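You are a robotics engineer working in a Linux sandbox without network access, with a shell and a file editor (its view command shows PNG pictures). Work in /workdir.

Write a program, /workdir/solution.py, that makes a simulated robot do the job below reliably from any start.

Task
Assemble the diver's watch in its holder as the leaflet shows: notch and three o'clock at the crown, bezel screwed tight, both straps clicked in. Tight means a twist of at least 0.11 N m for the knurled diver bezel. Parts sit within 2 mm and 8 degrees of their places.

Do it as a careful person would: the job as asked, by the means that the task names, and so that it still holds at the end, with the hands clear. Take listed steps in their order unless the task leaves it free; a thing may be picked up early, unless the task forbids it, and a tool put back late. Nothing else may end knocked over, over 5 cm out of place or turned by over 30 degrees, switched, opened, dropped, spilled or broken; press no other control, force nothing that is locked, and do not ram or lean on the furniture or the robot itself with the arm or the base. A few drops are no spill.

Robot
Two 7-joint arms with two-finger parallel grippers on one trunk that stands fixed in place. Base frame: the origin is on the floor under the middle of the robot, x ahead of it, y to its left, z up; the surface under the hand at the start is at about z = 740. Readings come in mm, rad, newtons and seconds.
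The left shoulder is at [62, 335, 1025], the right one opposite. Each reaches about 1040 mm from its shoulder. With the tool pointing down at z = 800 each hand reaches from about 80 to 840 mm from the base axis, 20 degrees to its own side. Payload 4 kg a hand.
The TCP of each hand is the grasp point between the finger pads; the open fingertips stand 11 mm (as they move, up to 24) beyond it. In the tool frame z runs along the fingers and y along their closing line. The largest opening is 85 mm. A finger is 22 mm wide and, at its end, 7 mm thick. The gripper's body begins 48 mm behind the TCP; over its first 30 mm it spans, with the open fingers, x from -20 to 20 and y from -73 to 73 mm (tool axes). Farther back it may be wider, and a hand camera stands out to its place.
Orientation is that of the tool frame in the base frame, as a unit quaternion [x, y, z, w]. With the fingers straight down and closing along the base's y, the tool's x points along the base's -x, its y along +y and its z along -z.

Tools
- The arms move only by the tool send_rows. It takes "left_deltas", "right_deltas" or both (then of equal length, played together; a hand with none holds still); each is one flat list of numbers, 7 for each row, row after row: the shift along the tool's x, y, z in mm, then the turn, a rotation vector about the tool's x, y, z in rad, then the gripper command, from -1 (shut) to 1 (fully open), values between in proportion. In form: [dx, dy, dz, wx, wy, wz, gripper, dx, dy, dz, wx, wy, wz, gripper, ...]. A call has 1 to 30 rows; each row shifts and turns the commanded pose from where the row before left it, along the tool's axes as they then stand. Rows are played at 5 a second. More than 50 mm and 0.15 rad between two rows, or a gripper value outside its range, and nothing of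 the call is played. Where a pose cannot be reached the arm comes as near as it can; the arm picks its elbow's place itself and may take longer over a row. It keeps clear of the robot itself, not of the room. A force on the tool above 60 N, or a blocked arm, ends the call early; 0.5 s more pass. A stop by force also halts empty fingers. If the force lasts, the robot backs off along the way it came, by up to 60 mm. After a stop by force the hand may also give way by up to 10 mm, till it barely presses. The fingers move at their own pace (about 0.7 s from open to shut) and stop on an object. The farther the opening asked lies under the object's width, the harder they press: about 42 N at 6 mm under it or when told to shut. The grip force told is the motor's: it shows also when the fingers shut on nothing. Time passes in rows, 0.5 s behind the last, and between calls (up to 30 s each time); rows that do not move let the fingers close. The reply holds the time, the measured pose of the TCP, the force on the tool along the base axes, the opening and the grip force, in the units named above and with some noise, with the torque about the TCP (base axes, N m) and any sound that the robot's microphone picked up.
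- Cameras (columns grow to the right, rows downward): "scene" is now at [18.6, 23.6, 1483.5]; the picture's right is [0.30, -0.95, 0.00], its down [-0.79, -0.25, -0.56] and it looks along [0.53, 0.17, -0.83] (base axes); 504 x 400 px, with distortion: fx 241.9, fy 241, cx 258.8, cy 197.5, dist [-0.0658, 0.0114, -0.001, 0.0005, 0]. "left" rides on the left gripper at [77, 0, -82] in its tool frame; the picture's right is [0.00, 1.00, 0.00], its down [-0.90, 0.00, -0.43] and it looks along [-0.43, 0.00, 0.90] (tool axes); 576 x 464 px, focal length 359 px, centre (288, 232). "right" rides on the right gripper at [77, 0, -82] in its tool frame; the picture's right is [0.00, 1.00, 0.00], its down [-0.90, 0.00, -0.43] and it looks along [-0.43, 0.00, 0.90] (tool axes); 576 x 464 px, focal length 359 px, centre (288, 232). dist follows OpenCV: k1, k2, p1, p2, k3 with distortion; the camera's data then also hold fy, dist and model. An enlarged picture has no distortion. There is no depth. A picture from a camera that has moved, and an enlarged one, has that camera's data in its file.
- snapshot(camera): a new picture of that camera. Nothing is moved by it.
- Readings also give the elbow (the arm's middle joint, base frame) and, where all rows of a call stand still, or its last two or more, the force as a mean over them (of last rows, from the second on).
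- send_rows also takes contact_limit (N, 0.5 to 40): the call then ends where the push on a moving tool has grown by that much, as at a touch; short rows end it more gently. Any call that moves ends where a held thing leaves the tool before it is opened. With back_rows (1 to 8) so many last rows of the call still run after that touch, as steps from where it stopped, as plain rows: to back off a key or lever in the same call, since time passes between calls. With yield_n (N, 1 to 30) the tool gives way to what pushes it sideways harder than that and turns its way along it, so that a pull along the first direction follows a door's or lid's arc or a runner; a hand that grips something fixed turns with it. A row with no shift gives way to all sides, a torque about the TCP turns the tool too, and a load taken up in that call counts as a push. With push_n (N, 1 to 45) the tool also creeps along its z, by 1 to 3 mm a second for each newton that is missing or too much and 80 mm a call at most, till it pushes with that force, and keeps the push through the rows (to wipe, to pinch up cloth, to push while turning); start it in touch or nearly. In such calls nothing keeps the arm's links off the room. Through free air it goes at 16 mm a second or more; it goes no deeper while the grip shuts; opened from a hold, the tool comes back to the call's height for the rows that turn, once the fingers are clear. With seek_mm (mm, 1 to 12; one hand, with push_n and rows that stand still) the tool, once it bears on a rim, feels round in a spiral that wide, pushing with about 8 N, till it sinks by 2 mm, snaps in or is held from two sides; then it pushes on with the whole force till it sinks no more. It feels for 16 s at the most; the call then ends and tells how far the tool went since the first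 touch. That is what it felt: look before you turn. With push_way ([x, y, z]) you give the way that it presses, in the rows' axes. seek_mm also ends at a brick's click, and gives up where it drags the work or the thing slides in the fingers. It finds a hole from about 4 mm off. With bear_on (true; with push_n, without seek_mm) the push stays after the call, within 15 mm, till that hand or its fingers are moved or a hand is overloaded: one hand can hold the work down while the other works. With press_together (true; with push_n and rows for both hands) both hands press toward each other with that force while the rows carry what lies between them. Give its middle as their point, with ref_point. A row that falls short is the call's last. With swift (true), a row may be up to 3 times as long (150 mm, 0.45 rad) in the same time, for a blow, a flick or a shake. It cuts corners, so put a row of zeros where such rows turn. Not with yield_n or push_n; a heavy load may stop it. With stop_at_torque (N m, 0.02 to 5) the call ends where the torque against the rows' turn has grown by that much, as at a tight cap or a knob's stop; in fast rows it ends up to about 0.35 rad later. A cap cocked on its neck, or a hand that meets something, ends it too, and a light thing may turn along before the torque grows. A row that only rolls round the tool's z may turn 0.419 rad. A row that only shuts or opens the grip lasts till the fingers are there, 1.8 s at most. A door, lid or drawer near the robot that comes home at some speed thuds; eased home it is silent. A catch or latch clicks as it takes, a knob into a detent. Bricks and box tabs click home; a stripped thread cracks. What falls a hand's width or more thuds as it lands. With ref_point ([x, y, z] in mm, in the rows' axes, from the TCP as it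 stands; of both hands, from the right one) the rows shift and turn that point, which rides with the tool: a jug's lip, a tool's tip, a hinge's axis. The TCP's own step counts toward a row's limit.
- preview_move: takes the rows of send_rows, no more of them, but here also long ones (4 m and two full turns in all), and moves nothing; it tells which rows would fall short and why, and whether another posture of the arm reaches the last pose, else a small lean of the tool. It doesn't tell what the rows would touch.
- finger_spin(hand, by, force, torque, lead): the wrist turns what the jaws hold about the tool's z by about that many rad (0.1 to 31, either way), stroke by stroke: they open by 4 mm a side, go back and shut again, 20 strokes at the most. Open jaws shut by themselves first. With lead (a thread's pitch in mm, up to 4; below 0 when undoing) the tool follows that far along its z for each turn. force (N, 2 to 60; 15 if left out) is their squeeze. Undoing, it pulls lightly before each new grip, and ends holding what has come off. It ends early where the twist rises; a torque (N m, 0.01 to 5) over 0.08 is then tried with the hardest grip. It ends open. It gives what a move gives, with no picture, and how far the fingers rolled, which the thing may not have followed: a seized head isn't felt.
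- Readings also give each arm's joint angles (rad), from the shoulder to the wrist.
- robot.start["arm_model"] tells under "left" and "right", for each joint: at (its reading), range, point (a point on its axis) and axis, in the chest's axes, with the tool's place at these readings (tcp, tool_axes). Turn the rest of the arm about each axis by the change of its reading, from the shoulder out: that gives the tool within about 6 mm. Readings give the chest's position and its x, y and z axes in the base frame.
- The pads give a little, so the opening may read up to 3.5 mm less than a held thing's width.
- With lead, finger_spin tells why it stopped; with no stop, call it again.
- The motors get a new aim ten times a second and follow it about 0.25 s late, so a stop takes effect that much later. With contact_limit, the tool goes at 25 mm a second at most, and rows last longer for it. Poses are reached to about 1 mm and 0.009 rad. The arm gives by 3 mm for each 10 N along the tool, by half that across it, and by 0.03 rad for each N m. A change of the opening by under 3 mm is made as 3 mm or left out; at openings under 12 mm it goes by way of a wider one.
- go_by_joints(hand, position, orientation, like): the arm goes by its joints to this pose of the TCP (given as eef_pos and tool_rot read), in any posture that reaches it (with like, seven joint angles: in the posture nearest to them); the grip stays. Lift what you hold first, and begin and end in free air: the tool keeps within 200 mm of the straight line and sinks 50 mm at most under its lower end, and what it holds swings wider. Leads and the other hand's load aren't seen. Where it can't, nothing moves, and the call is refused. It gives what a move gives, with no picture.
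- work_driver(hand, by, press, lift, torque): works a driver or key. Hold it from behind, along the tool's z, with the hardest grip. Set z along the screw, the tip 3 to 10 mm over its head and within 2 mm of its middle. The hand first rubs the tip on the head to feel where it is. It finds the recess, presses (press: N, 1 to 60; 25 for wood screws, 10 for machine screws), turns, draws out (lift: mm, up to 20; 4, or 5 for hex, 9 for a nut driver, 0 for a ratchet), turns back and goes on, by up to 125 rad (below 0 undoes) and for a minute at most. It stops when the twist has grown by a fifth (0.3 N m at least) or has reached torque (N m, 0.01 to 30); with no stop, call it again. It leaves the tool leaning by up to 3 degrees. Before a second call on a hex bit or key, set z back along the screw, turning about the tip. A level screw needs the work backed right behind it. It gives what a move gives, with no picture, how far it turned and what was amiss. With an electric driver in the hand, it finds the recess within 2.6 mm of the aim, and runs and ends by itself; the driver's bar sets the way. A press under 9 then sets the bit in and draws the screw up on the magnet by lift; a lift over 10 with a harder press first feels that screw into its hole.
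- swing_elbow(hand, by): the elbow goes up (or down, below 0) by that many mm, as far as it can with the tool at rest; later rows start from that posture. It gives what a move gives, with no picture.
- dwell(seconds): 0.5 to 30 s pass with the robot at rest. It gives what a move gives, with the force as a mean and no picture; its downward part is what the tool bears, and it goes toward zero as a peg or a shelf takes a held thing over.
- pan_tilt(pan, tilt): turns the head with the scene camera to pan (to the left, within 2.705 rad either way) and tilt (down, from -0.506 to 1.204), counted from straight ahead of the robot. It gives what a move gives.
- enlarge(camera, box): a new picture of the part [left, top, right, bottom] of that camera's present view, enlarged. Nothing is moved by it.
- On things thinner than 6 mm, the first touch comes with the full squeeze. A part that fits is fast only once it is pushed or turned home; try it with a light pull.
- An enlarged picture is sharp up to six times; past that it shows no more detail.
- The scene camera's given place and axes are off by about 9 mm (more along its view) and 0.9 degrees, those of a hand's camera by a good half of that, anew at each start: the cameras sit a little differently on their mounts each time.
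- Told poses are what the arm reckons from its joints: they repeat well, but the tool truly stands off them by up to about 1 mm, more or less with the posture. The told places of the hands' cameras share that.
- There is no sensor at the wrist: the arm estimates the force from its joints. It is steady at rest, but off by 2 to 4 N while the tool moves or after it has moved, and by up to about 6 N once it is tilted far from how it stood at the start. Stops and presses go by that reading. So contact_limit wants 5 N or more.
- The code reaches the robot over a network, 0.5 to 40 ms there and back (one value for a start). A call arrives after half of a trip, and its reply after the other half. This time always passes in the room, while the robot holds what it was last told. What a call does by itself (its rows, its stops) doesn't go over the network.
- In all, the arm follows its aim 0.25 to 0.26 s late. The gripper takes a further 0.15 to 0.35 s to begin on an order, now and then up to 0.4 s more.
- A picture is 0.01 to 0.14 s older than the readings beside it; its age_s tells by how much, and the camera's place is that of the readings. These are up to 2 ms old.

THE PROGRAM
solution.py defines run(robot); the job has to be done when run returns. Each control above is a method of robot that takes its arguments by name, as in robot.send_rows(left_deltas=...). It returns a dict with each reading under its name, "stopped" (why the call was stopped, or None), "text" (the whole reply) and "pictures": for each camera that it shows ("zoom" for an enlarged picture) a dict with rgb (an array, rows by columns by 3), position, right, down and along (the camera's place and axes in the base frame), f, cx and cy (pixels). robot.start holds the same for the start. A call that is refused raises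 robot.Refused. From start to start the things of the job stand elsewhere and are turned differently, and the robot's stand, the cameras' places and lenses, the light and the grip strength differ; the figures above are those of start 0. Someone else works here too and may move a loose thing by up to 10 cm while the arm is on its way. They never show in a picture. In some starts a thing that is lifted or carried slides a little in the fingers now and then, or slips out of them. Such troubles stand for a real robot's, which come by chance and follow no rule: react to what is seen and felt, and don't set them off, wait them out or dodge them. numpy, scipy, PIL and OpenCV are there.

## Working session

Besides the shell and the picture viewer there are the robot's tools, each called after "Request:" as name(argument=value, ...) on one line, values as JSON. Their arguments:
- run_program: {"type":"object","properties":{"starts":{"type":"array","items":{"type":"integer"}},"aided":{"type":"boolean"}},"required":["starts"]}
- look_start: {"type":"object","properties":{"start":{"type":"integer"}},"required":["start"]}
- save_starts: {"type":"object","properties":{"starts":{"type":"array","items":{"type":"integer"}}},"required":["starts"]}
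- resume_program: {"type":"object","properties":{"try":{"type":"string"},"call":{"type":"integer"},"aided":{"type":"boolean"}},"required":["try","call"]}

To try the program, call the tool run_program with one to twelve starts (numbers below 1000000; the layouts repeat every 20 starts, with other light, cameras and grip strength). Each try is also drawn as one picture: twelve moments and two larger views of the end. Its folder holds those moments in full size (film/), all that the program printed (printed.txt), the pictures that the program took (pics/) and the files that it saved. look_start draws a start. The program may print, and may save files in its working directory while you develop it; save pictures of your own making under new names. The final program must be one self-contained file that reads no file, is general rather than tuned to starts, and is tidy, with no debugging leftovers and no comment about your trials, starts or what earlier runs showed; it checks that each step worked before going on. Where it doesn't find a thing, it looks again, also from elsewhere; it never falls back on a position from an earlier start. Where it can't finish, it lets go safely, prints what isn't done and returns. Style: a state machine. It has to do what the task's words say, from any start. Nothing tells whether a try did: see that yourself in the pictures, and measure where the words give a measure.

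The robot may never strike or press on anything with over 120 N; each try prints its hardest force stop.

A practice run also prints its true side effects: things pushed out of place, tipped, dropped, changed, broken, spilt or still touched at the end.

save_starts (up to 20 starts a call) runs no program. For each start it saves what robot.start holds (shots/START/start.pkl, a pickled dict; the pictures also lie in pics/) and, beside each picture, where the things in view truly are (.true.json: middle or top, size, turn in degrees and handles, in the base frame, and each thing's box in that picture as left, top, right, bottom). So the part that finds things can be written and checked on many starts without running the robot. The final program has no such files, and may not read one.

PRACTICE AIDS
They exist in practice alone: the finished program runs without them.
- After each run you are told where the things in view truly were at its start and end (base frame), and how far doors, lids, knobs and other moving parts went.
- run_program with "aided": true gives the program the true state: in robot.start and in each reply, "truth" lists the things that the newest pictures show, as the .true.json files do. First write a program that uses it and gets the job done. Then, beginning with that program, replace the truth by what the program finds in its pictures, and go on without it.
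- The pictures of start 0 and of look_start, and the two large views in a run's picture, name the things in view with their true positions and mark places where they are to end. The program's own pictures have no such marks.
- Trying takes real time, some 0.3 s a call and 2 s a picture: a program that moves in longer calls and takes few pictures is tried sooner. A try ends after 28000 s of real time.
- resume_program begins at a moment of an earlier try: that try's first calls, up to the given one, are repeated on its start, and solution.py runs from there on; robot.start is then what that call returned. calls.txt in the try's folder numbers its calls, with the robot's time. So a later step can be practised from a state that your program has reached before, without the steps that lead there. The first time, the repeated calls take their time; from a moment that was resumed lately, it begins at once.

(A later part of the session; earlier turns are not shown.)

Request:
run_program(starts=[254,255,256,257,258,259,260,261,262,263,264,265])

```text
start 254: the program ran to its end; ended at 920 s after 686 calls; force stops 0; side effects: none; picture: runs/085_start254/film.png
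truly, at the start (base frame, mm): steel diver case middle [514.0, 252.0, 765.0], turned -87.0 degrees; notched casing ring middle [471.0, 324.0, 761.0], turned -87.0 degrees; blue dial movement middle [421.0, 247.0, 763.0], turned -87.0 degrees; stemmed diver crown middle [590.0, -23.0, 763.0], turned -116.0 degrees; orange dial ring middle [362.0, 317.0, 760.0], turned -87.0 degrees; thick diver crystal middle [331.0, 242.0, 761.0], turned -87.0 degrees; knurled diver bezel middle [555.0, -93.0, 763.0], turned -116.0 degrees; short diver strap middle [464.0, 33.0, 762.0], turned -116.0 degrees; long diver strap middle [430.0, -31.0, 761.0], turned -116.0 degrees; strap parts board middle [486.0, -18.0, 752.0], turned -116.0 degrees; case parts board middle [424.0, 283.0, 750.0], turned -87.0 degrees; clock battery middle [357.0, -227.0, 761.0], turned -90.0 degrees; rubber shaft washer middle [357.0, -305.0, 760.0], turned -90.0 degrees; blue dial pan middle [520.0, -330.0, 760.0], turned -90.0 degrees; washer board middle [357.0, -315.0, 750.0], turned -90.0 degrees; dial rest middle [520.0, -330.0, 746.0], turned -90.0 degrees
truly, at the end (base frame, mm): steel diver case middle [470.0, 156.0, 770.0], turned -90.0 degrees; notched casing ring middle [470.0, 156.0, 768.0], turned -89.0 degrees; blue dial movement middle [470.0, 156.0, 769.0], turned -91.0 degrees; stemmed diver crown middle [470.0, 136.0, 768.0], turned -90.0 degrees; orange dial ring middle [470.0, 156.0, 773.0], turned -90.0 degrees; thick diver crystal middle [470.0, 156.0, 775.0], turned -91.0 degrees; knurled diver bezel middle [470.0, 156.0, 775.0], turned -114.0 degrees; short diver strap middle [539.0, 156.0, 769.0], turned -90.0 degrees; long diver strap middle [389.0, 157.0, 768.0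], turned -91.0 degrees; case parts board middle [424.0, 283.0, 750.0], turned -87.0 degrees; strap parts board middle [486.0, -18.0, 752.0], turned -116.0 degrees; blue dial pan middle [520.0, -330.0, 760.0], turned -90.0 degrees; knurled shaft nut middle [357.0, -415.0, 762.0], turned -90.0 degrees; brass shaft washer middle [357.0, -360.0, 760.0], turned -90.0 degrees; dial rest middle [520.0, -330.0, 746.0], turned -90.0 degrees; rubber shaft washer middle [357.0, -305.0, 760.0], turned -90.0 degrees
The watch is assembled.

start 255: the program ran to its end; ended at 1091 s after 693 calls; force stops 0; side effects: none; picture: runs/085_start255/film.png
truly, at the start (base frame, mm): steel diver case middle [620.0, 250.0, 765.0], turned -99.0 degrees; notched casing ring middle [593.0, 329.0, 761.0], turned -99.0 degrees; blue dial movement middle [528.0, 264.0, 763.0], turned -99.0 degrees; stemmed diver crown middle [648.0, 38.0, 763.0], turned -82.0 degrees; orange dial ring middle [484.0, 346.0, 760.0], turned -99.0 degrees; thick diver crystal middle [439.0, 278.0, 761.0], turned -99.0 degrees; knurled diver bezel middle [659.0, -39.0, 763.0], turned -82.0 degrees; short diver strap middle [512.0, 13.0, 762.0], turned -82.0 degrees; long diver strap middle [520.0, -59.0, 761.0], turned -82.0 degrees; clock battery middle [457.0, -227.0, 761.0], turned -90.0 degrees; strap parts board middle [560.0, -17.0, 752.0], turned -82.0 degrees; case parts board middle [538.0, 299.0, 750.0], turned -99.0 degrees; rubber shaft washer middle [457.0, -305.0, 760.0], turned -90.0 degrees; washer board middle [457.0, -315.0, 750.0], turned -90.0 degrees; brass shaft washer middle [457.0, -360.0, 760.0], turned -90.0 degrees; blue dial pan middle [620.0, -330.0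, 760.0], turned -90.0 degrees
truly, at the end (base frame, mm): steel diver case middle [570.0, 156.0, 770.0], turned -90.0 degrees; notched casing ring middle [570.0, 156.0, 768.0], turned -91.0 degrees; blue dial movement middle [570.0, 156.0, 769.0], turned -92.0 degrees; stemmed diver crown middle [570.0, 136.0, 768.0], turned -91.0 degrees; orange dial ring middle [569.0, 156.0, 773.0], turned -91.0 degrees; thick diver crystal middle [570.0, 156.0, 775.0], turned -100.0 degrees; knurled diver bezel middle [570.0, 156.0, 775.0], turned -173.0 degrees; short diver strap middle [639.0, 156.0, 769.0], turned -90.0 degrees; long diver strap middle [488.0, 156.0, 768.0], turned -90.0 degrees; case parts board middle [538.0, 299.0, 750.0], turned -99.0 degrees; strap parts board middle [560.0, -17.0, 752.0], turned -82.0 degrees; knurled shaft nut middle [457.0, -415.0, 762.0], turned -90.0 degrees; brass shaft washer middle [457.0, -360.0, 760.0], turned -90.0 degrees; rubber shaft washer middle [457.0, -305.0, 760.0], turned -90.0 degrees; leaflet middle [865.0, 121.0, 873.0], turned -83.0 degrees; washer board middle [457.0, -315.0, 750.0], turned -90.0 degrees
SET_DOWN, casing ring: stopped in row 5 (left hand): the held thing left the tool; the commanded pose is now the measured one
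CHECK, casing ring: it is not at its seat
LAY_ON, long strap: stopped in row 5 (left hand): the held thing left the tool; the commanded pose is now the measured one
CHECK, long strap: it is not at its seat
PICK, long strap: something is in the way of the hand
The watch is assembled.

start 256: the program ran to its end; ended at 744 s after 558 calls; force stops 0; side effects: none; picture: runs/085_start256/film.png
truly, at the start (base frame, mm): steel diver case middle [575.0, 335.0, 765.0], turned -97.0 degrees; notched casing ring middle [547.0, 413.0, 761.0], turned -97.0 degrees; blue dial movement middle [483.0, 347.0, 763.0], turned -97.0 degrees; stemmed diver crown middle [624.0, 172.0, 763.0], turned -75.0 degrees; orange dial ring middle [438.0, 427.0, 760.0], turned -97.0 degrees; thick diver crystal middle [394.0, 358.0, 761.0], turned -97.0 degrees; knurled diver bezel middle [644.0, 97.0, 763.0], turned -75.0 degrees; short diver strap middle [492.0, 131.0, 762.0], turned -75.0 degrees; long diver strap middle [509.0, 61.0, 761.0], turned -75.0 degrees; clock battery middle [407.0, -127.0, 761.0], turned -90.0 degrees; case parts board middle [492.0, 382.0, 750.0], turned -97.0 degrees; strap parts board middle [543.0, 107.0, 752.0], turned -75.0 degrees; rubber shaft washer middle [407.0, -205.0, 760.0], turned -90.0 degrees; washer board middle [407.0, -215.0, 750.0], turned -90.0 degrees; brass shaft washer middle [407.0, -260.0, 760.0], turned -90.0 degrees; blue dial pan middle [570.0, -230.0, 760.0], turned -90.0 degrees
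truly, at the end (base frame, mm): steel diver case middle [520.0, 256.0, 770.0], turned -90.0 degrees; notched casing ring middle [521.0, 256.0, 768.0], turned -91.0 degrees; blue dial movement middle [520.0, 256.0, 769.0], turned -90.0 degrees; stemmed diver crown middle [520.0, 236.0, 768.0], turned -90.0 degrees; orange dial ring middle [520.0, 257.0, 773.0], turned -91.0 degrees; thick diver crystal middle [520.0, 256.0, 775.0], turned -91.0 degrees; knurled diver bezel middle [520.0, 256.0, 775.0], turned -120.0 degrees; short diver strap middle [589.0, 257.0, 769.0], turned -90.0 degrees; long diver strap middle [439.0, 256.0, 768.0], turned -90.0 degrees; case parts board middle [492.0, 382.0, 750.0], turned -97.0 degrees; strap parts board middle [543.0, 107.0, 752.0], turned -75.0 degrees; knurled shaft nut middle [407.0, -315.0, 762.0], turned -90.0 degrees; brass shaft washer middle [407.0, -260.0, 760.0], turned -90.0 degrees; rubber shaft washer middle [407.0, -205.0, 760.0], turned -90.0 degrees; washer board middle [407.0, -215.0, 750.0], turned -90.0 degrees; leaflet middle [827.0, 330.0, 873.0], turned -90.0 degrees
The watch is assembled.

start 257: the program ran to its end; ended at 833 s after 644 calls; force stops 0; side effects: none; picture: runs/085_start257/film.png
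truly, at the start (base frame, mm): steel diver case middle [598.0, 296.0, 765.0], turned -77.0 degrees; notched casing ring middle [544.0, 359.0, 761.0], turned -77.0 degrees; blue dial movement middle [508.0, 274.0, 763.0], turned -77.0 degrees; stemmed diver crown middle [566.0, 72.0, 763.0], turned -79.0 degrees; orange dial ring middle [437.0, 334.0, 760.0], turned -77.0 degrees; thick diver crystal middle [420.0, 253.0, 761.0], turned -77.0 degrees; knurled diver bezel middle [582.0, -4.0, 763.0], turned -79.0 degrees; short diver strap middle [433.0, 40.0, 762.0], turned -79.0 degrees; long diver strap middle [444.0, -32.0, 761.0], turned -79.0 degrees; case parts board middle [505.0, 310.0, 750.0], turned -77.0 degrees; strap parts board middle [481.0, 13.0, 752.0], turned -79.0 degrees; clock battery middle [407.0, -227.0, 761.0], turned -90.0 degrees; rubber shaft washer middle [407.0, -305.0, 760.0], turned -90.0 degrees; washer board middle [407.0, -315.0, 750.0], turned -90.0 degrees
truly, at the end (base frame, mm): steel diver case middle [520.0, 156.0, 770.0], turned -90.0 degrees; notched casing ring middle [520.0, 156.0, 768.0], turned -89.0 degrees; blue dial movement middle [520.0, 156.0, 769.0], turned -91.0 degrees; stemmed diver crown middle [520.0, 136.0, 768.0], turned -90.0 degrees; orange dial ring middle [520.0, 157.0, 773.0], turned -91.0 degrees; thick diver crystal middle [520.0, 156.0, 775.0], turned -91.0 degrees; knurled diver bezel middle [520.0, 156.0, 775.0], turned -125.0 degrees; short diver strap middle [589.0, 155.0, 769.0], turned -91.0 degrees; long diver strap middle [438.0, 156.0, 768.0], turned -89.0 degrees; strap parts board middle [481.0, 13.0, 752.0], turned -79.0 degrees; case parts board middle [505.0, 310.0, 750.0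], turned -77.0 degrees; leaflet middle [785.0, 37.0, 873.0], turned -91.0 degrees; knurled shaft nut middle [407.0, -415.0, 762.0], turned -90.0 degrees; brass shaft washer middle [407.0, -360.0, 760.0], turned -90.0 degrees; rubber shaft washer middle [407.0, -305.0, 760.0], turned -90.0 degrees; washer board middle [407.0, -315.0, 750.0], turned -90.0 degrees
The watch is assembled.

start 258: the program ran to its end; ended at 822 s after 628 calls; force stops 0; side effects: none; picture: runs/085_start258/film.png
truly, at the start (base frame, mm): steel diver case middle [628.0, 296.0, 765.0], turned -103.0 degrees; notched casing ring middle [608.0, 377.0, 761.0], turned -103.0 degrees; blue dial movement middle [538.0, 317.0, 763.0], turned -103.0 degrees; stemmed diver crown middle [572.0, 63.0, 763.0], turned -107.0 degrees; orange dial ring middle [501.0, 402.0, 760.0], turned -103.0 degrees; thick diver crystal middle [450.0, 338.0, 761.0], turned -103.0 degrees; knurled diver bezel middle [549.0, -11.0, 763.0], turned -107.0 degrees; short diver strap middle [439.0, 98.0, 762.0], turned -107.0 degrees; long diver strap middle [415.0, 30.0, 761.0], turned -107.0 degrees; clock battery middle [407.0, -177.0, 761.0], turned -90.0 degrees; strap parts board middle [469.0, 51.0, 752.0], turned -107.0 degrees; rubber shaft washer middle [407.0, -255.0, 760.0], turned -90.0 degrees; washer board middle [407.0, -265.0, 750.0], turned -90.0 degrees; case parts board middle [551.0, 351.0, 750.0], turned -103.0 degrees; brass shaft washer middle [407.0, -310.0, 760.0], turned -90.0 degrees; blue dial pan middle [570.0, -280.0, 760.0], turned -90.0 degrees
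truly, at the end (base frame, mm): steel diver case middle [520.0, 206.0, 770.0], turned -90.0 degrees; notched casing ring middle [519.0, 206.0, 768.0], turned -89.0 degrees; blue dial movement middle [519.0, 206.0, 769.0], turned -90.0 degrees; stemmed diver crown middle [520.0, 186.0, 768.0], turned -90.0 degrees; orange dial ring middle [520.0, 206.0, 773.0], turned -91.0 degrees; thick diver crystal middle [520.0, 206.0, 775.0], turned -91.0 degrees; knurled diver bezel middle [520.0, 206.0, 775.0], turned -120.0 degrees; short diver strap middle [589.0, 207.0, 769.0], turned -89.0 degrees; long diver strap middle [438.0, 207.0, 768.0], turned -91.0 degrees; strap parts board middle [469.0, 51.0, 752.0], turned -107.0 degrees; case parts board middle [551.0, 351.0, 750.0], turned -103.0 degrees; knurled shaft nut middle [407.0, -365.0, 762.0], turned -90.0 degrees; brass shaft washer middle [407.0, -310.0, 760.0], turned -90.0 degrees; rubber shaft washer middle [407.0, -255.0, 760.0], turned -90.0 degrees; washer board middle [407.0, -265.0, 750.0], turned -90.0 degrees; leaflet middle [844.0, 232.0, 873.0], turned -95.0 degrees
The watch is assembled.

start 259: the program ran to its end; ended at 970 s after 772 calls; force stops 0; side effects: none; picture: runs/085_start259/film.png
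truly, at the start (base frame, mm): steel diver case middle [534.0, 286.0, 765.0], turned -96.0 degrees; notched casing ring middle [504.0, 364.0, 761.0], turned -96.0 degrees; blue dial movement middle [442.0, 296.0, 763.0], turned -96.0 degrees; stemmed diver crown middle [497.0, 107.0, 763.0], turned -69.0 degrees; orange dial ring middle [395.0, 375.0, 760.0], turned -96.0 degrees; thick diver crystal middle [352.0, 305.0, 761.0], turned -96.0 degrees; knurled diver bezel middle [525.0, 35.0, 763.0], turned -69.0 degrees; short diver strap middle [371.0, 52.0, 762.0], turned -69.0 degrees; long diver strap middle [395.0, -16.0, 761.0], turned -69.0 degrees; strap parts board middle [424.0, 34.0, 752.0], turned -69.0 degrees; clock battery middle [357.0, -177.0, 761.0], turned -90.0 degrees; rubber shaft washer middle [357.0, -255.0, 760.0], turned -90.0 degrees; blue dial pan middle [520.0, -280.0, 760.0], turned -90.0 degrees; dial rest middle [520.0, -280.0, 746.0], turned -90.0 degrees; washer board middle [357.0, -265.0, 750.0], turned -90.0 degrees; leaflet middle [739.0, 113.0, 873.0], turned -83.0 degrees
truly, at the end (base frame, mm): steel diver case middle [470.0, 206.0, 770.0], turned -90.0 degrees; notched casing ring middle [470.0, 206.0, 768.0], turned -92.0 degrees; blue dial movement middle [470.0, 206.0, 769.0], turned -89.0 degrees; stemmed diver crown middle [470.0, 187.0, 769.0], turned -91.0 degrees; orange dial ring middle [470.0, 206.0, 773.0], turned -90.0 degrees; thick diver crystal middle [470.0, 206.0, 775.0], turned -89.0 degrees; knurled diver bezel middle [470.0, 206.0, 775.0], turned -119.0 degrees; short diver strap middle [539.0, 206.0, 769.0], turned -90.0 degrees; long diver strap middle [388.0, 206.0, 768.0], turned -90.0 degrees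; case parts board middle [451.0, 331.0, 750.0], turned -96.0 degrees; strap parts board middle [424.0, 34.0, 752.0], turned -69.0 degrees; knurled shaft nut middle [357.0, -365.0, 762.0], turned -90.0 degrees; brass shaft washer middle [357.0, -310.0, 760.0], turned -90.0 degrees; blue dial pan middle [520.0, -280.0, 760.0], turned -90.0 degrees; wooden clock case middle [529.0, -465.0, 751.0], turned -90.0 degrees; leaflet middle [739.0, 113.0, 873.0], turned -83.0 degrees
The watch is assembled.

start 260: the program ran to its end; ended at 957 s after 696 calls; force stops 0; side effects: none; picture: runs/085_start260/film.png
truly, at the start (base frame, mm): steel diver case middle [610.0, 238.0, 765.0], turned -101.0 degrees; notched casing ring middle [586.0, 318.0, 761.0], turned -101.0 degrees; blue dial movement middle [518.0, 255.0, 763.0], turned -101.0 degrees; stemmed diver crown middle [607.0, 64.0, 763.0], turned -99.0 degrees; orange dial ring middle [478.0, 338.0, 760.0], turned -101.0 degrees; thick diver crystal middle [430.0, 272.0, 761.0], turned -101.0 degrees; knurled diver bezel middle [595.0, -12.0, 763.0], turned -99.0 degrees; short diver strap middle [470.0, 81.0, 762.0], turned -99.0 degrees; long diver strap middle [456.0, 10.0, 761.0], turned -99.0 degrees; strap parts board middle [507.0, 38.0, 752.0], turned -99.0 degrees; clock battery middle [407.0, -227.0, 761.0], turned -90.0 degrees; case parts board middle [530.0, 290.0, 750.0], turned -101.0 degrees; rubber shaft washer middle [407.0, -305.0, 760.0], turned -90.0 degrees; washer board middle [407.0, -315.0, 750.0], turned -90.0 degrees; blue dial pan middle [570.0, -330.0, 760.0], turned -90.0 degrees; dial rest middle [570.0, -330.0, 746.0], turned -90.0 degrees
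truly, at the end (base frame, mm): steel diver case middle [520.0, 156.0, 770.0], turned -90.0 degrees; notched casing ring middle [520.0, 156.0, 768.0], turned -90.0 degrees; blue dial movement middle [520.0, 156.0, 769.0], turned -92.0 degrees; stemmed diver crown middle [520.0, 136.0, 768.0], turned -90.0 degrees; orange dial ring middle [520.0, 156.0, 773.0], turned -92.0 degrees; thick diver crystal middle [520.0, 156.0, 775.0], turned -93.0 degrees; knurled diver bezel middle [520.0, 156.0, 775.0], turned -127.0 degrees; short diver strap middle [589.0, 157.0, 769.0], turned -88.0 degrees; long diver strap middle [439.0, 156.0, 768.0], turned -90.0 degrees; strap parts board middle [507.0, 38.0, 752.0], turned -99.0 degrees; case parts board middle [530.0, 290.0, 750.0], turned -101.0 degrees; knurled shaft nut middle [407.0, -415.0, 762.0], turned -90.0 degrees; brass shaft washer middle [407.0, -360.0, 760.0], turned -90.0 degrees; rubber shaft washer middle [407.0, -305.0, 760.0], turned -90.0 degrees; washer board middle [407.0, -315.0, 750.0], turned -90.0 degrees; blue dial pan middle [570.0, -330.0, 760.0], turned -90.0 degrees
SET_DOWN, case: stopped in row 5 (left hand): the held thing left the tool; the commanded pose is now the measured one
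CHECK, case: the case is not seated in the holder
LAY_ON, long strap: stopped in row 8 (left hand): the held thing left the tool; the commanded pose is now the measured one
The watch is assembled.

start 261: the program ran to its end; ended at 1022 s after 742 calls; force stops 0; side effects: none; picture: runs/085_start261/film.png
truly, at the start (base frame, mm): steel diver case middle [662.0, 267.0, 765.0], turned -86.0 degrees; notched casing ring middle [619.0, 338.0, 761.0], turned -86.0 degrees; blue dial movement middle [569.0, 261.0, 763.0], turned -86.0 degrees; stemmed diver crown middle [619.0, 17.0, 763.0], turned -86.0 degrees; orange dial ring middle [509.0, 331.0, 760.0], turned -86.0 degrees; thick diver crystal middle [480.0, 254.0, 761.0], turned -86.0 degrees; knurled diver bezel middle [624.0, -61.0, 763.0], turned -86.0 degrees; short diver strap middle [482.0, 2.0, 762.0], turned -86.0 degrees; long diver strap middle [484.0, -70.0, 761.0], turned -86.0 degrees; strap parts board middle [527.0, -31.0, 752.0], turned -86.0 degrees; clock battery middle [457.0, -227.0, 761.0], turned -90.0 degrees; case parts board middle [572.0, 297.0, 750.0], turned -86.0 degrees; rubber shaft washer middle [457.0, -305.0, 760.0], turned -90.0 degrees; washer board middle [457.0, -315.0, 750.0], turned -90.0 degrees; blue dial pan middle [620.0, -330.0, 760.0], turned -90.0 degrees; dial rest middle [620.0, -330.0, 746.0], turned -90.0 degrees
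truly, at the end (base frame, mm): steel diver case middle [570.0, 156.0, 770.0], turned -90.0 degrees; notched casing ring middle [570.0, 156.0, 768.0], turned -89.0 degrees; blue dial movement middle [570.0, 156.0, 769.0], turned -90.0 degrees; stemmed diver crown middle [570.0, 136.0, 768.0], turned -90.0 degrees; orange dial ring middle [570.0, 156.0, 773.0], turned -91.0 degrees; thick diver crystal middle [570.0, 156.0, 775.0], turned -90.0 degrees; knurled diver bezel middle [570.0, 156.0, 775.0], turned -123.0 degrees; short diver strap middle [639.0, 155.0, 769.0], turned -91.0 degrees; long diver strap middle [488.0, 156.0, 768.0], turned -90.0 degrees; case parts board middle [572.0, 297.0, 750.0], turned -86.0 degrees; strap parts board middle [527.0, -31.0, 752.0], turned -86.0 degrees; knurled shaft nut middle [457.0, -415.0, 762.0], turned -90.0 degrees; brass shaft washer middle [457.0, -360.0, 760.0], turned -90.0 degrees; rubber shaft washer middle [457.0, -305.0, 760.0], turned -90.0 degrees; blue dial pan middle [620.0, -330.0, 760.0], turned -90.0 degrees; leaflet middle [846.0, 187.0, 873.0], turned -93.0 degrees
SET_DOWN, casing ring: stopped in row 5 (left hand): the held thing left the tool; the commanded pose is now the measured one
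CHECK, casing ring: it is not at its seat
The watch is assembled.

start 262: the program ran to its end; ended at 1011 s after 380 calls; force stops 0; side effects: none; picture: runs/085_start262/film.png
truly, at the start (base frame, mm): steel diver case middle [537.0, 247.0, 765.0], turned -93.0 degrees; notched casing ring middle [503.0, 322.0, 761.0], turned -93.0 degrees; blue dial movement middle [444.0, 251.0, 763.0], turned -93.0 degrees; stemmed diver crown middle [571.0, 78.0, 763.0], turned -74.0 degrees; orange dial ring middle [393.0, 327.0, 760.0], turned -93.0 degrees; thick diver crystal middle [354.0, 255.0, 761.0], turned -93.0 degrees; knurled diver bezel middle [592.0, 4.0, 763.0], turned -74.0 degrees; short diver strap middle [440.0, 35.0, 762.0], turned -74.0 degrees; long diver strap middle [457.0, -35.0, 761.0], turned -74.0 degrees; case parts board middle [451.0, 287.0, 750.0], turned -93.0 degrees; strap parts board middle [491.0, 12.0, 752.0], turned -74.0 degrees; clock battery middle [407.0, -227.0, 761.0], turned -90.0 degrees; rubber shaft washer middle [407.0, -305.0, 760.0], turned -90.0 degrees; washer board middle [407.0, -315.0, 750.0], turned -90.0 degrees; brass shaft washer middle [407.0, -360.0, 760.0], turned -90.0 degrees
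truly, at the end (base frame, mm): steel diver case middle [521.0, 155.0, 770.0], turned 89.0 degrees; notched casing ring middle [503.0, 322.0, 761.0], turned -93.0 degrees; blue dial movement middle [444.0, 251.0, 763.0], turned -93.0 degrees; stemmed diver crown middle [571.0, 78.0, 763.0], turned -74.0 degrees; orange dial ring middle [393.0, 327.0, 760.0], turned -93.0 degrees; thick diver crystal middle [354.0, 255.0, 761.0], turned -93.0 degrees; knurled diver bezel middle [592.0, 4.0, 763.0], turned -74.0 degrees; short diver strap middle [440.0, 35.0, 762.0], turned -74.0 degrees; long diver strap middle [457.0, -35.0, 761.0], turned -74.0 degrees; strap parts board middle [491.0, 12.0, 752.0], turned -74.0 degrees; case parts board middle [451.0, 287.0, 750.0], turned -93.0 degrees; knurled shaft nut middle [407.0, -415.0, 762.0], turned -90.0 degrees; brass shaft washer middle [407.0, -360.0, 760.0], turned -90.0 degrees; rubber shaft washer middle [407.0, -305.0, 760.0], turned -90.0 degrees; washer board middle [407.0, -315.0, 750.0], turned -90.0 degrees; clock battery middle [407.0, -227.0, 761.0], turned -90.0 degrees
SET_DOWN, case: stopped in row 4 (left hand): the held thing left the tool; the commanded pose is now the measured one
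CHECK, case: the case is not seated in the holder
CHECK, case: the crown's hole is on the wrong side
PICK, case: the fingers did not get hold of it
PICK, case: the fingers did not get hold of it
PICK, case: the fingers did not get hold of it
PICK, case: the fingers did not get hold of it
DRAG, case: there is no room for the fingers
PICK, case: the fingers did not get hold of it
PICK, case: the fingers did not get hold of it
PICK, case: the fingers did not get hold of it
DRAG, case: there is no room for the fingers
PICK, case: the fingers did not get hold of it
Not done: case, casing ring, movement, crown, dial ring, crystal, bezel, short strap, long strap

start 263: the program ran to its end; ended at 908 s after 705 calls; force stops 0; side effects: none; picture: runs/085_start263/film.png
truly, at the start (base frame, mm): steel diver case middle [619.0, 285.0, 765.0], turned -96.0 degrees; notched casing ring middle [588.0, 362.0, 761.0], turned -96.0 degrees; blue dial movement middle [526.0, 294.0, 763.0], turned -96.0 degrees; stemmed diver crown middle [608.0, 32.0, 763.0], turned -101.0 degrees; orange dial ring middle [479.0, 373.0, 760.0], turned -96.0 degrees; thick diver crystal middle [437.0, 303.0, 761.0], turned -96.0 degrees; knurled diver bezel middle [592.0, -44.0, 763.0], turned -101.0 degrees; short diver strap middle [472.0, 54.0, 762.0], turned -101.0 degrees; long diver strap middle [455.0, -16.0, 761.0], turned -101.0 degrees; strap parts board middle [506.0, 10.0, 752.0], turned -101.0 degrees; clock battery middle [407.0, -227.0, 761.0], turned -90.0 degrees; rubber shaft washer middle [407.0, -305.0, 760.0], turned -90.0 degrees; case parts board middle [535.0, 330.0, 750.0], turned -96.0 degrees; washer board middle [407.0, -315.0, 750.0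], turned -90.0 degrees; brass shaft washer middle [407.0, -360.0, 760.0], turned -90.0 degrees; blue dial pan middle [570.0, -330.0, 760.0], turned -90.0 degrees
truly, at the end (base frame, mm): steel diver case middle [520.0, 156.0, 770.0], turned -90.0 degrees; notched casing ring middle [520.0, 156.0, 768.0], turned -90.0 degrees; blue dial movement middle [520.0, 156.0, 769.0], turned -91.0 degrees; stemmed diver crown middle [520.0, 136.0, 768.0], turned -90.0 degrees; orange dial ring middle [521.0, 156.0, 773.0], turned -91.0 degrees; thick diver crystal middle [520.0, 156.0, 775.0], turned -93.0 degrees; knurled diver bezel middle [520.0, 156.0, 775.0], turned -105.0 degrees; short diver strap middle [589.0, 156.0, 769.0], turned -90.0 degrees; long diver strap middle [439.0, 156.0, 768.0], turned -90.0 degrees; strap parts board middle [506.0, 10.0, 752.0], turned -101.0 degrees; case parts board middle [535.0, 330.0, 750.0], turned -96.0 degrees; knurled shaft nut middle [407.0, -415.0, 762.0], turned -90.0 degrees; brass shaft washer middle [407.0, -360.0, 760.0], turned -90.0 degrees; rubber shaft washer middle [407.0, -305.0, 760.0], turned -90.0 degrees; washer board middle [407.0, -315.0, 750.0], turned -90.0 degrees; clock battery middle [407.0, -227.0, 761.0], turned -90.0 degrees
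The watch is assembled.

start 264: the program ran to its end; ended at 779 s after 592 calls; force stops 0; side effects: none; picture: runs/085_start264/film.png
truly, at the start (base frame, mm): steel diver case middle [665.0, 353.0, 765.0], turned -78.0 degrees; notched casing ring middle [612.0, 417.0, 761.0], turned -78.0 degrees; blue dial movement middle [574.0, 333.0, 763.0], turned -78.0 degrees; stemmed diver crown middle [626.0, 78.0, 763.0], turned -71.0 degrees; orange dial ring middle [504.0, 394.0, 760.0], turned -78.0 degrees; thick diver crystal middle [486.0, 314.0, 761.0], turned -78.0 degrees; knurled diver bezel middle [652.0, 5.0, 763.0], turned -71.0 degrees; short diver strap middle [498.0, 28.0, 762.0], turned -71.0 degrees; long diver strap middle [520.0, -41.0, 761.0], turned -71.0 degrees; strap parts board middle [550.0, 8.0, 752.0], turned -71.0 degrees; clock battery middle [457.0, -177.0, 761.0], turned -90.0 degrees; case parts board middle [571.0, 370.0, 750.0], turned -78.0 degrees; rubber shaft washer middle [457.0, -255.0, 760.0], turned -90.0 degrees; washer board middle [457.0, -265.0, 750.0], turned -90.0 degrees; brass shaft washer middle [457.0, -310.0, 760.0], turned -90.0 degrees
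truly, at the end (base frame, mm): steel diver case middle [570.0, 206.0, 770.0], turned -90.0 degrees; notched casing ring middle [570.0, 206.0, 768.0], turned -90.0 degrees; blue dial movement middle [570.0, 207.0, 769.0], turned -90.0 degrees; stemmed diver crown middle [570.0, 186.0, 768.0], turned -90.0 degrees; orange dial ring middle [570.0, 207.0, 773.0], turned -90.0 degrees; thick diver crystal middle [570.0, 206.0, 775.0], turned -89.0 degrees; knurled diver bezel middle [570.0, 206.0, 775.0], turned -118.0 degrees; short diver strap middle [639.0, 206.0, 769.0], turned -90.0 degrees; long diver strap middle [489.0, 207.0, 768.0], turned -91.0 degrees; case parts board middle [571.0, 370.0, 750.0], turned -78.0 degrees; strap parts board middle [550.0, 8.0, 752.0], turned -71.0 degrees; knurled shaft nut middle [457.0, -365.0, 762.0], turned -90.0 degrees; brass shaft washer middle [457.0, -310.0, 760.0], turned -90.0 degrees; leaflet middle [890.0, 162.0, 873.0], turned -100.0 degrees; rubber shaft washer middle [457.0, -255.0, 760.0], turned -90.0 degrees; washer board middle [457.0, -265.0, 750.0], turned -90.0 degrees
The watch is assembled.

start 265: the program ran to its end; ended at 717 s after 522 calls; force stops 0; side effects: none; picture: runs/085_start265/film.png
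truly, at the start (base frame, mm): steel diver case middle [626.0, 299.0, 765.0], turned -85.0 degrees; notched casing ring middle [582.0, 370.0, 761.0], turned -85.0 degrees; blue dial movement middle [534.0, 291.0, 763.0], turned -85.0 degrees; stemmed diver crown middle [594.0, 49.0, 763.0], turned -90.0 degrees; orange dial ring middle [472.0, 360.0, 760.0], turned -85.0 degrees; thick diver crystal middle [444.0, 283.0, 761.0], turned -85.0 degrees; knurled diver bezel middle [595.0, -28.0, 763.0], turned -90.0 degrees; short diver strap middle [457.0, 43.0, 762.0], turned -90.0 degrees; long diver strap middle [455.0, -29.0, 761.0], turned -90.0 degrees; strap parts board middle [499.0, 8.0, 752.0], turned -90.0 degrees; clock battery middle [407.0, -177.0, 761.0], turned -90.0 degrees; case parts board middle [535.0, 327.0, 750.0], turned -85.0 degrees; rubber shaft washer middle [407.0, -255.0, 760.0], turned -90.0 degrees; washer board middle [407.0, -265.0, 750.0], turned -90.0 degrees; brass shaft washer middle [407.0, -310.0, 760.0], turned -90.0 degrees; blue dial pan middle [570.0, -280.0, 760.0], turned -90.0 degrees
truly, at the end (base frame, mm): steel diver case middle [520.0, 206.0, 770.0], turned -90.0 degrees; notched casing ring middle [520.0, 206.0, 768.0], turned -91.0 degrees; blue dial movement middle [520.0, 206.0, 769.0], turned -91.0 degrees; stemmed diver crown middle [520.0, 186.0, 768.0], turned -90.0 degrees; orange dial ring middle [521.0, 206.0, 773.0], turned -90.0 degrees; thick diver crystal middle [520.0, 206.0, 775.0], turned -91.0 degrees; knurled diver bezel middle [520.0, 206.0, 775.0], turned -124.0 degrees; short diver strap middle [589.0, 207.0, 769.0], turned -89.0 degrees; long diver strap middle [439.0, 206.0, 768.0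], turned -90.0 degrees; case parts board middle [535.0, 327.0, 750.0], turned -85.0 degrees; strap parts board middle [499.0, 8.0, 752.0], turned -90.0 degrees; knurled shaft nut middle [407.0, -365.0, 762.0], turned -90.0 degrees; brass shaft washer middle [407.0, -310.0, 760.0], turned -90.0 degrees; rubber shaft washer middle [407.0, -255.0, 760.0], turned -90.0 degrees; washer board middle [407.0, -265.0, 750.0], turned -90.0 degrees; leaflet middle [849.0, 244.0, 873.0], turned -82.0 degrees
The watch is assembled.
```

```bash
cd /workdir; ls runs/085_start262 | head -20; ls runs/085_start262/pics | wc -l; sed -n 1,70p runs/085_start262/calls.txt | cut -c1-220
```

```text
calls.txt
film
film.png
pics
printed.txt
solution.py
166
1 6.0 s send_rows
2 11.7 s go_by_joints
3 12.7 s send_rows
4 12.7 s enlarge
5 12.7 s enlarge
6 12.8 s enlarge
7 12.8 s enlarge
8 12.9 s enlarge
9 12.9 s enlarge
10 14.9 s go_by_joints
11 15.8 s send_rows
12 19.6 s send_rows
13 19.6 s enlarge
14 22.6 s send_rows
15 22.6 s enlarge
16 26.0 s send_rows
17 28.0 s send_rows
18 28.0 s enlarge
19 31.1 s send_rows
20 31.2 s enlarge
21 33.6 s send_rows
22 35.6 s send_rows
23 37.5 s send_rows
24 38.4 s swing_elbow
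25 40.3 s send_rows
26 40.3 s enlarge
27 42.2 s swing_elbow
28 43.7 s send_rows
29 43.8 s enlarge
30 45.8 s send_rows
31 45.9 s enlarge
32 47.4 s send_rows
33 49.5 s send_rows
34 50.6 s send_rows
35 51.6 s send_rows
36 52.7 s send_rows
37 53.9 s send_rows
38 55.0 s send_rows
39 56.1 s send_rows
40 57.3 s send_rows
41 58.4 s send_rows
42 59.5 s send_rows
43 73.5 s send_rows
44 74.4 s swing_elbow
45 76.3 s send_rows
46 78.3 s send_rows
47 78.3 s enlarge
48 79.6 s send_rows
49 79.7 s enlarge
50 83.2 s send_rows
51 85.2 s send_rows
52 85.2 s enlarge
53 86.7 s swing_elbow
54 88.6 s send_rows
55 90.5 s send_rows
56 92.1 s send_rows
57 93.8 s send_rows
58 95.0 s send_rows
59 96.1 s send_rows
60 97.2 s send_rows
61 98.4 s send_rows
62 100.1 s send_rows
63 101.7 s send_rows
64 102.8 s send_rows
65 103.8 s send_rows
66 105.3 s send_rows
67 107.9 s send_rows
68 109.6 s send_rows
69 110.8 s go_by_joints
70 111.8 s send_rows
```

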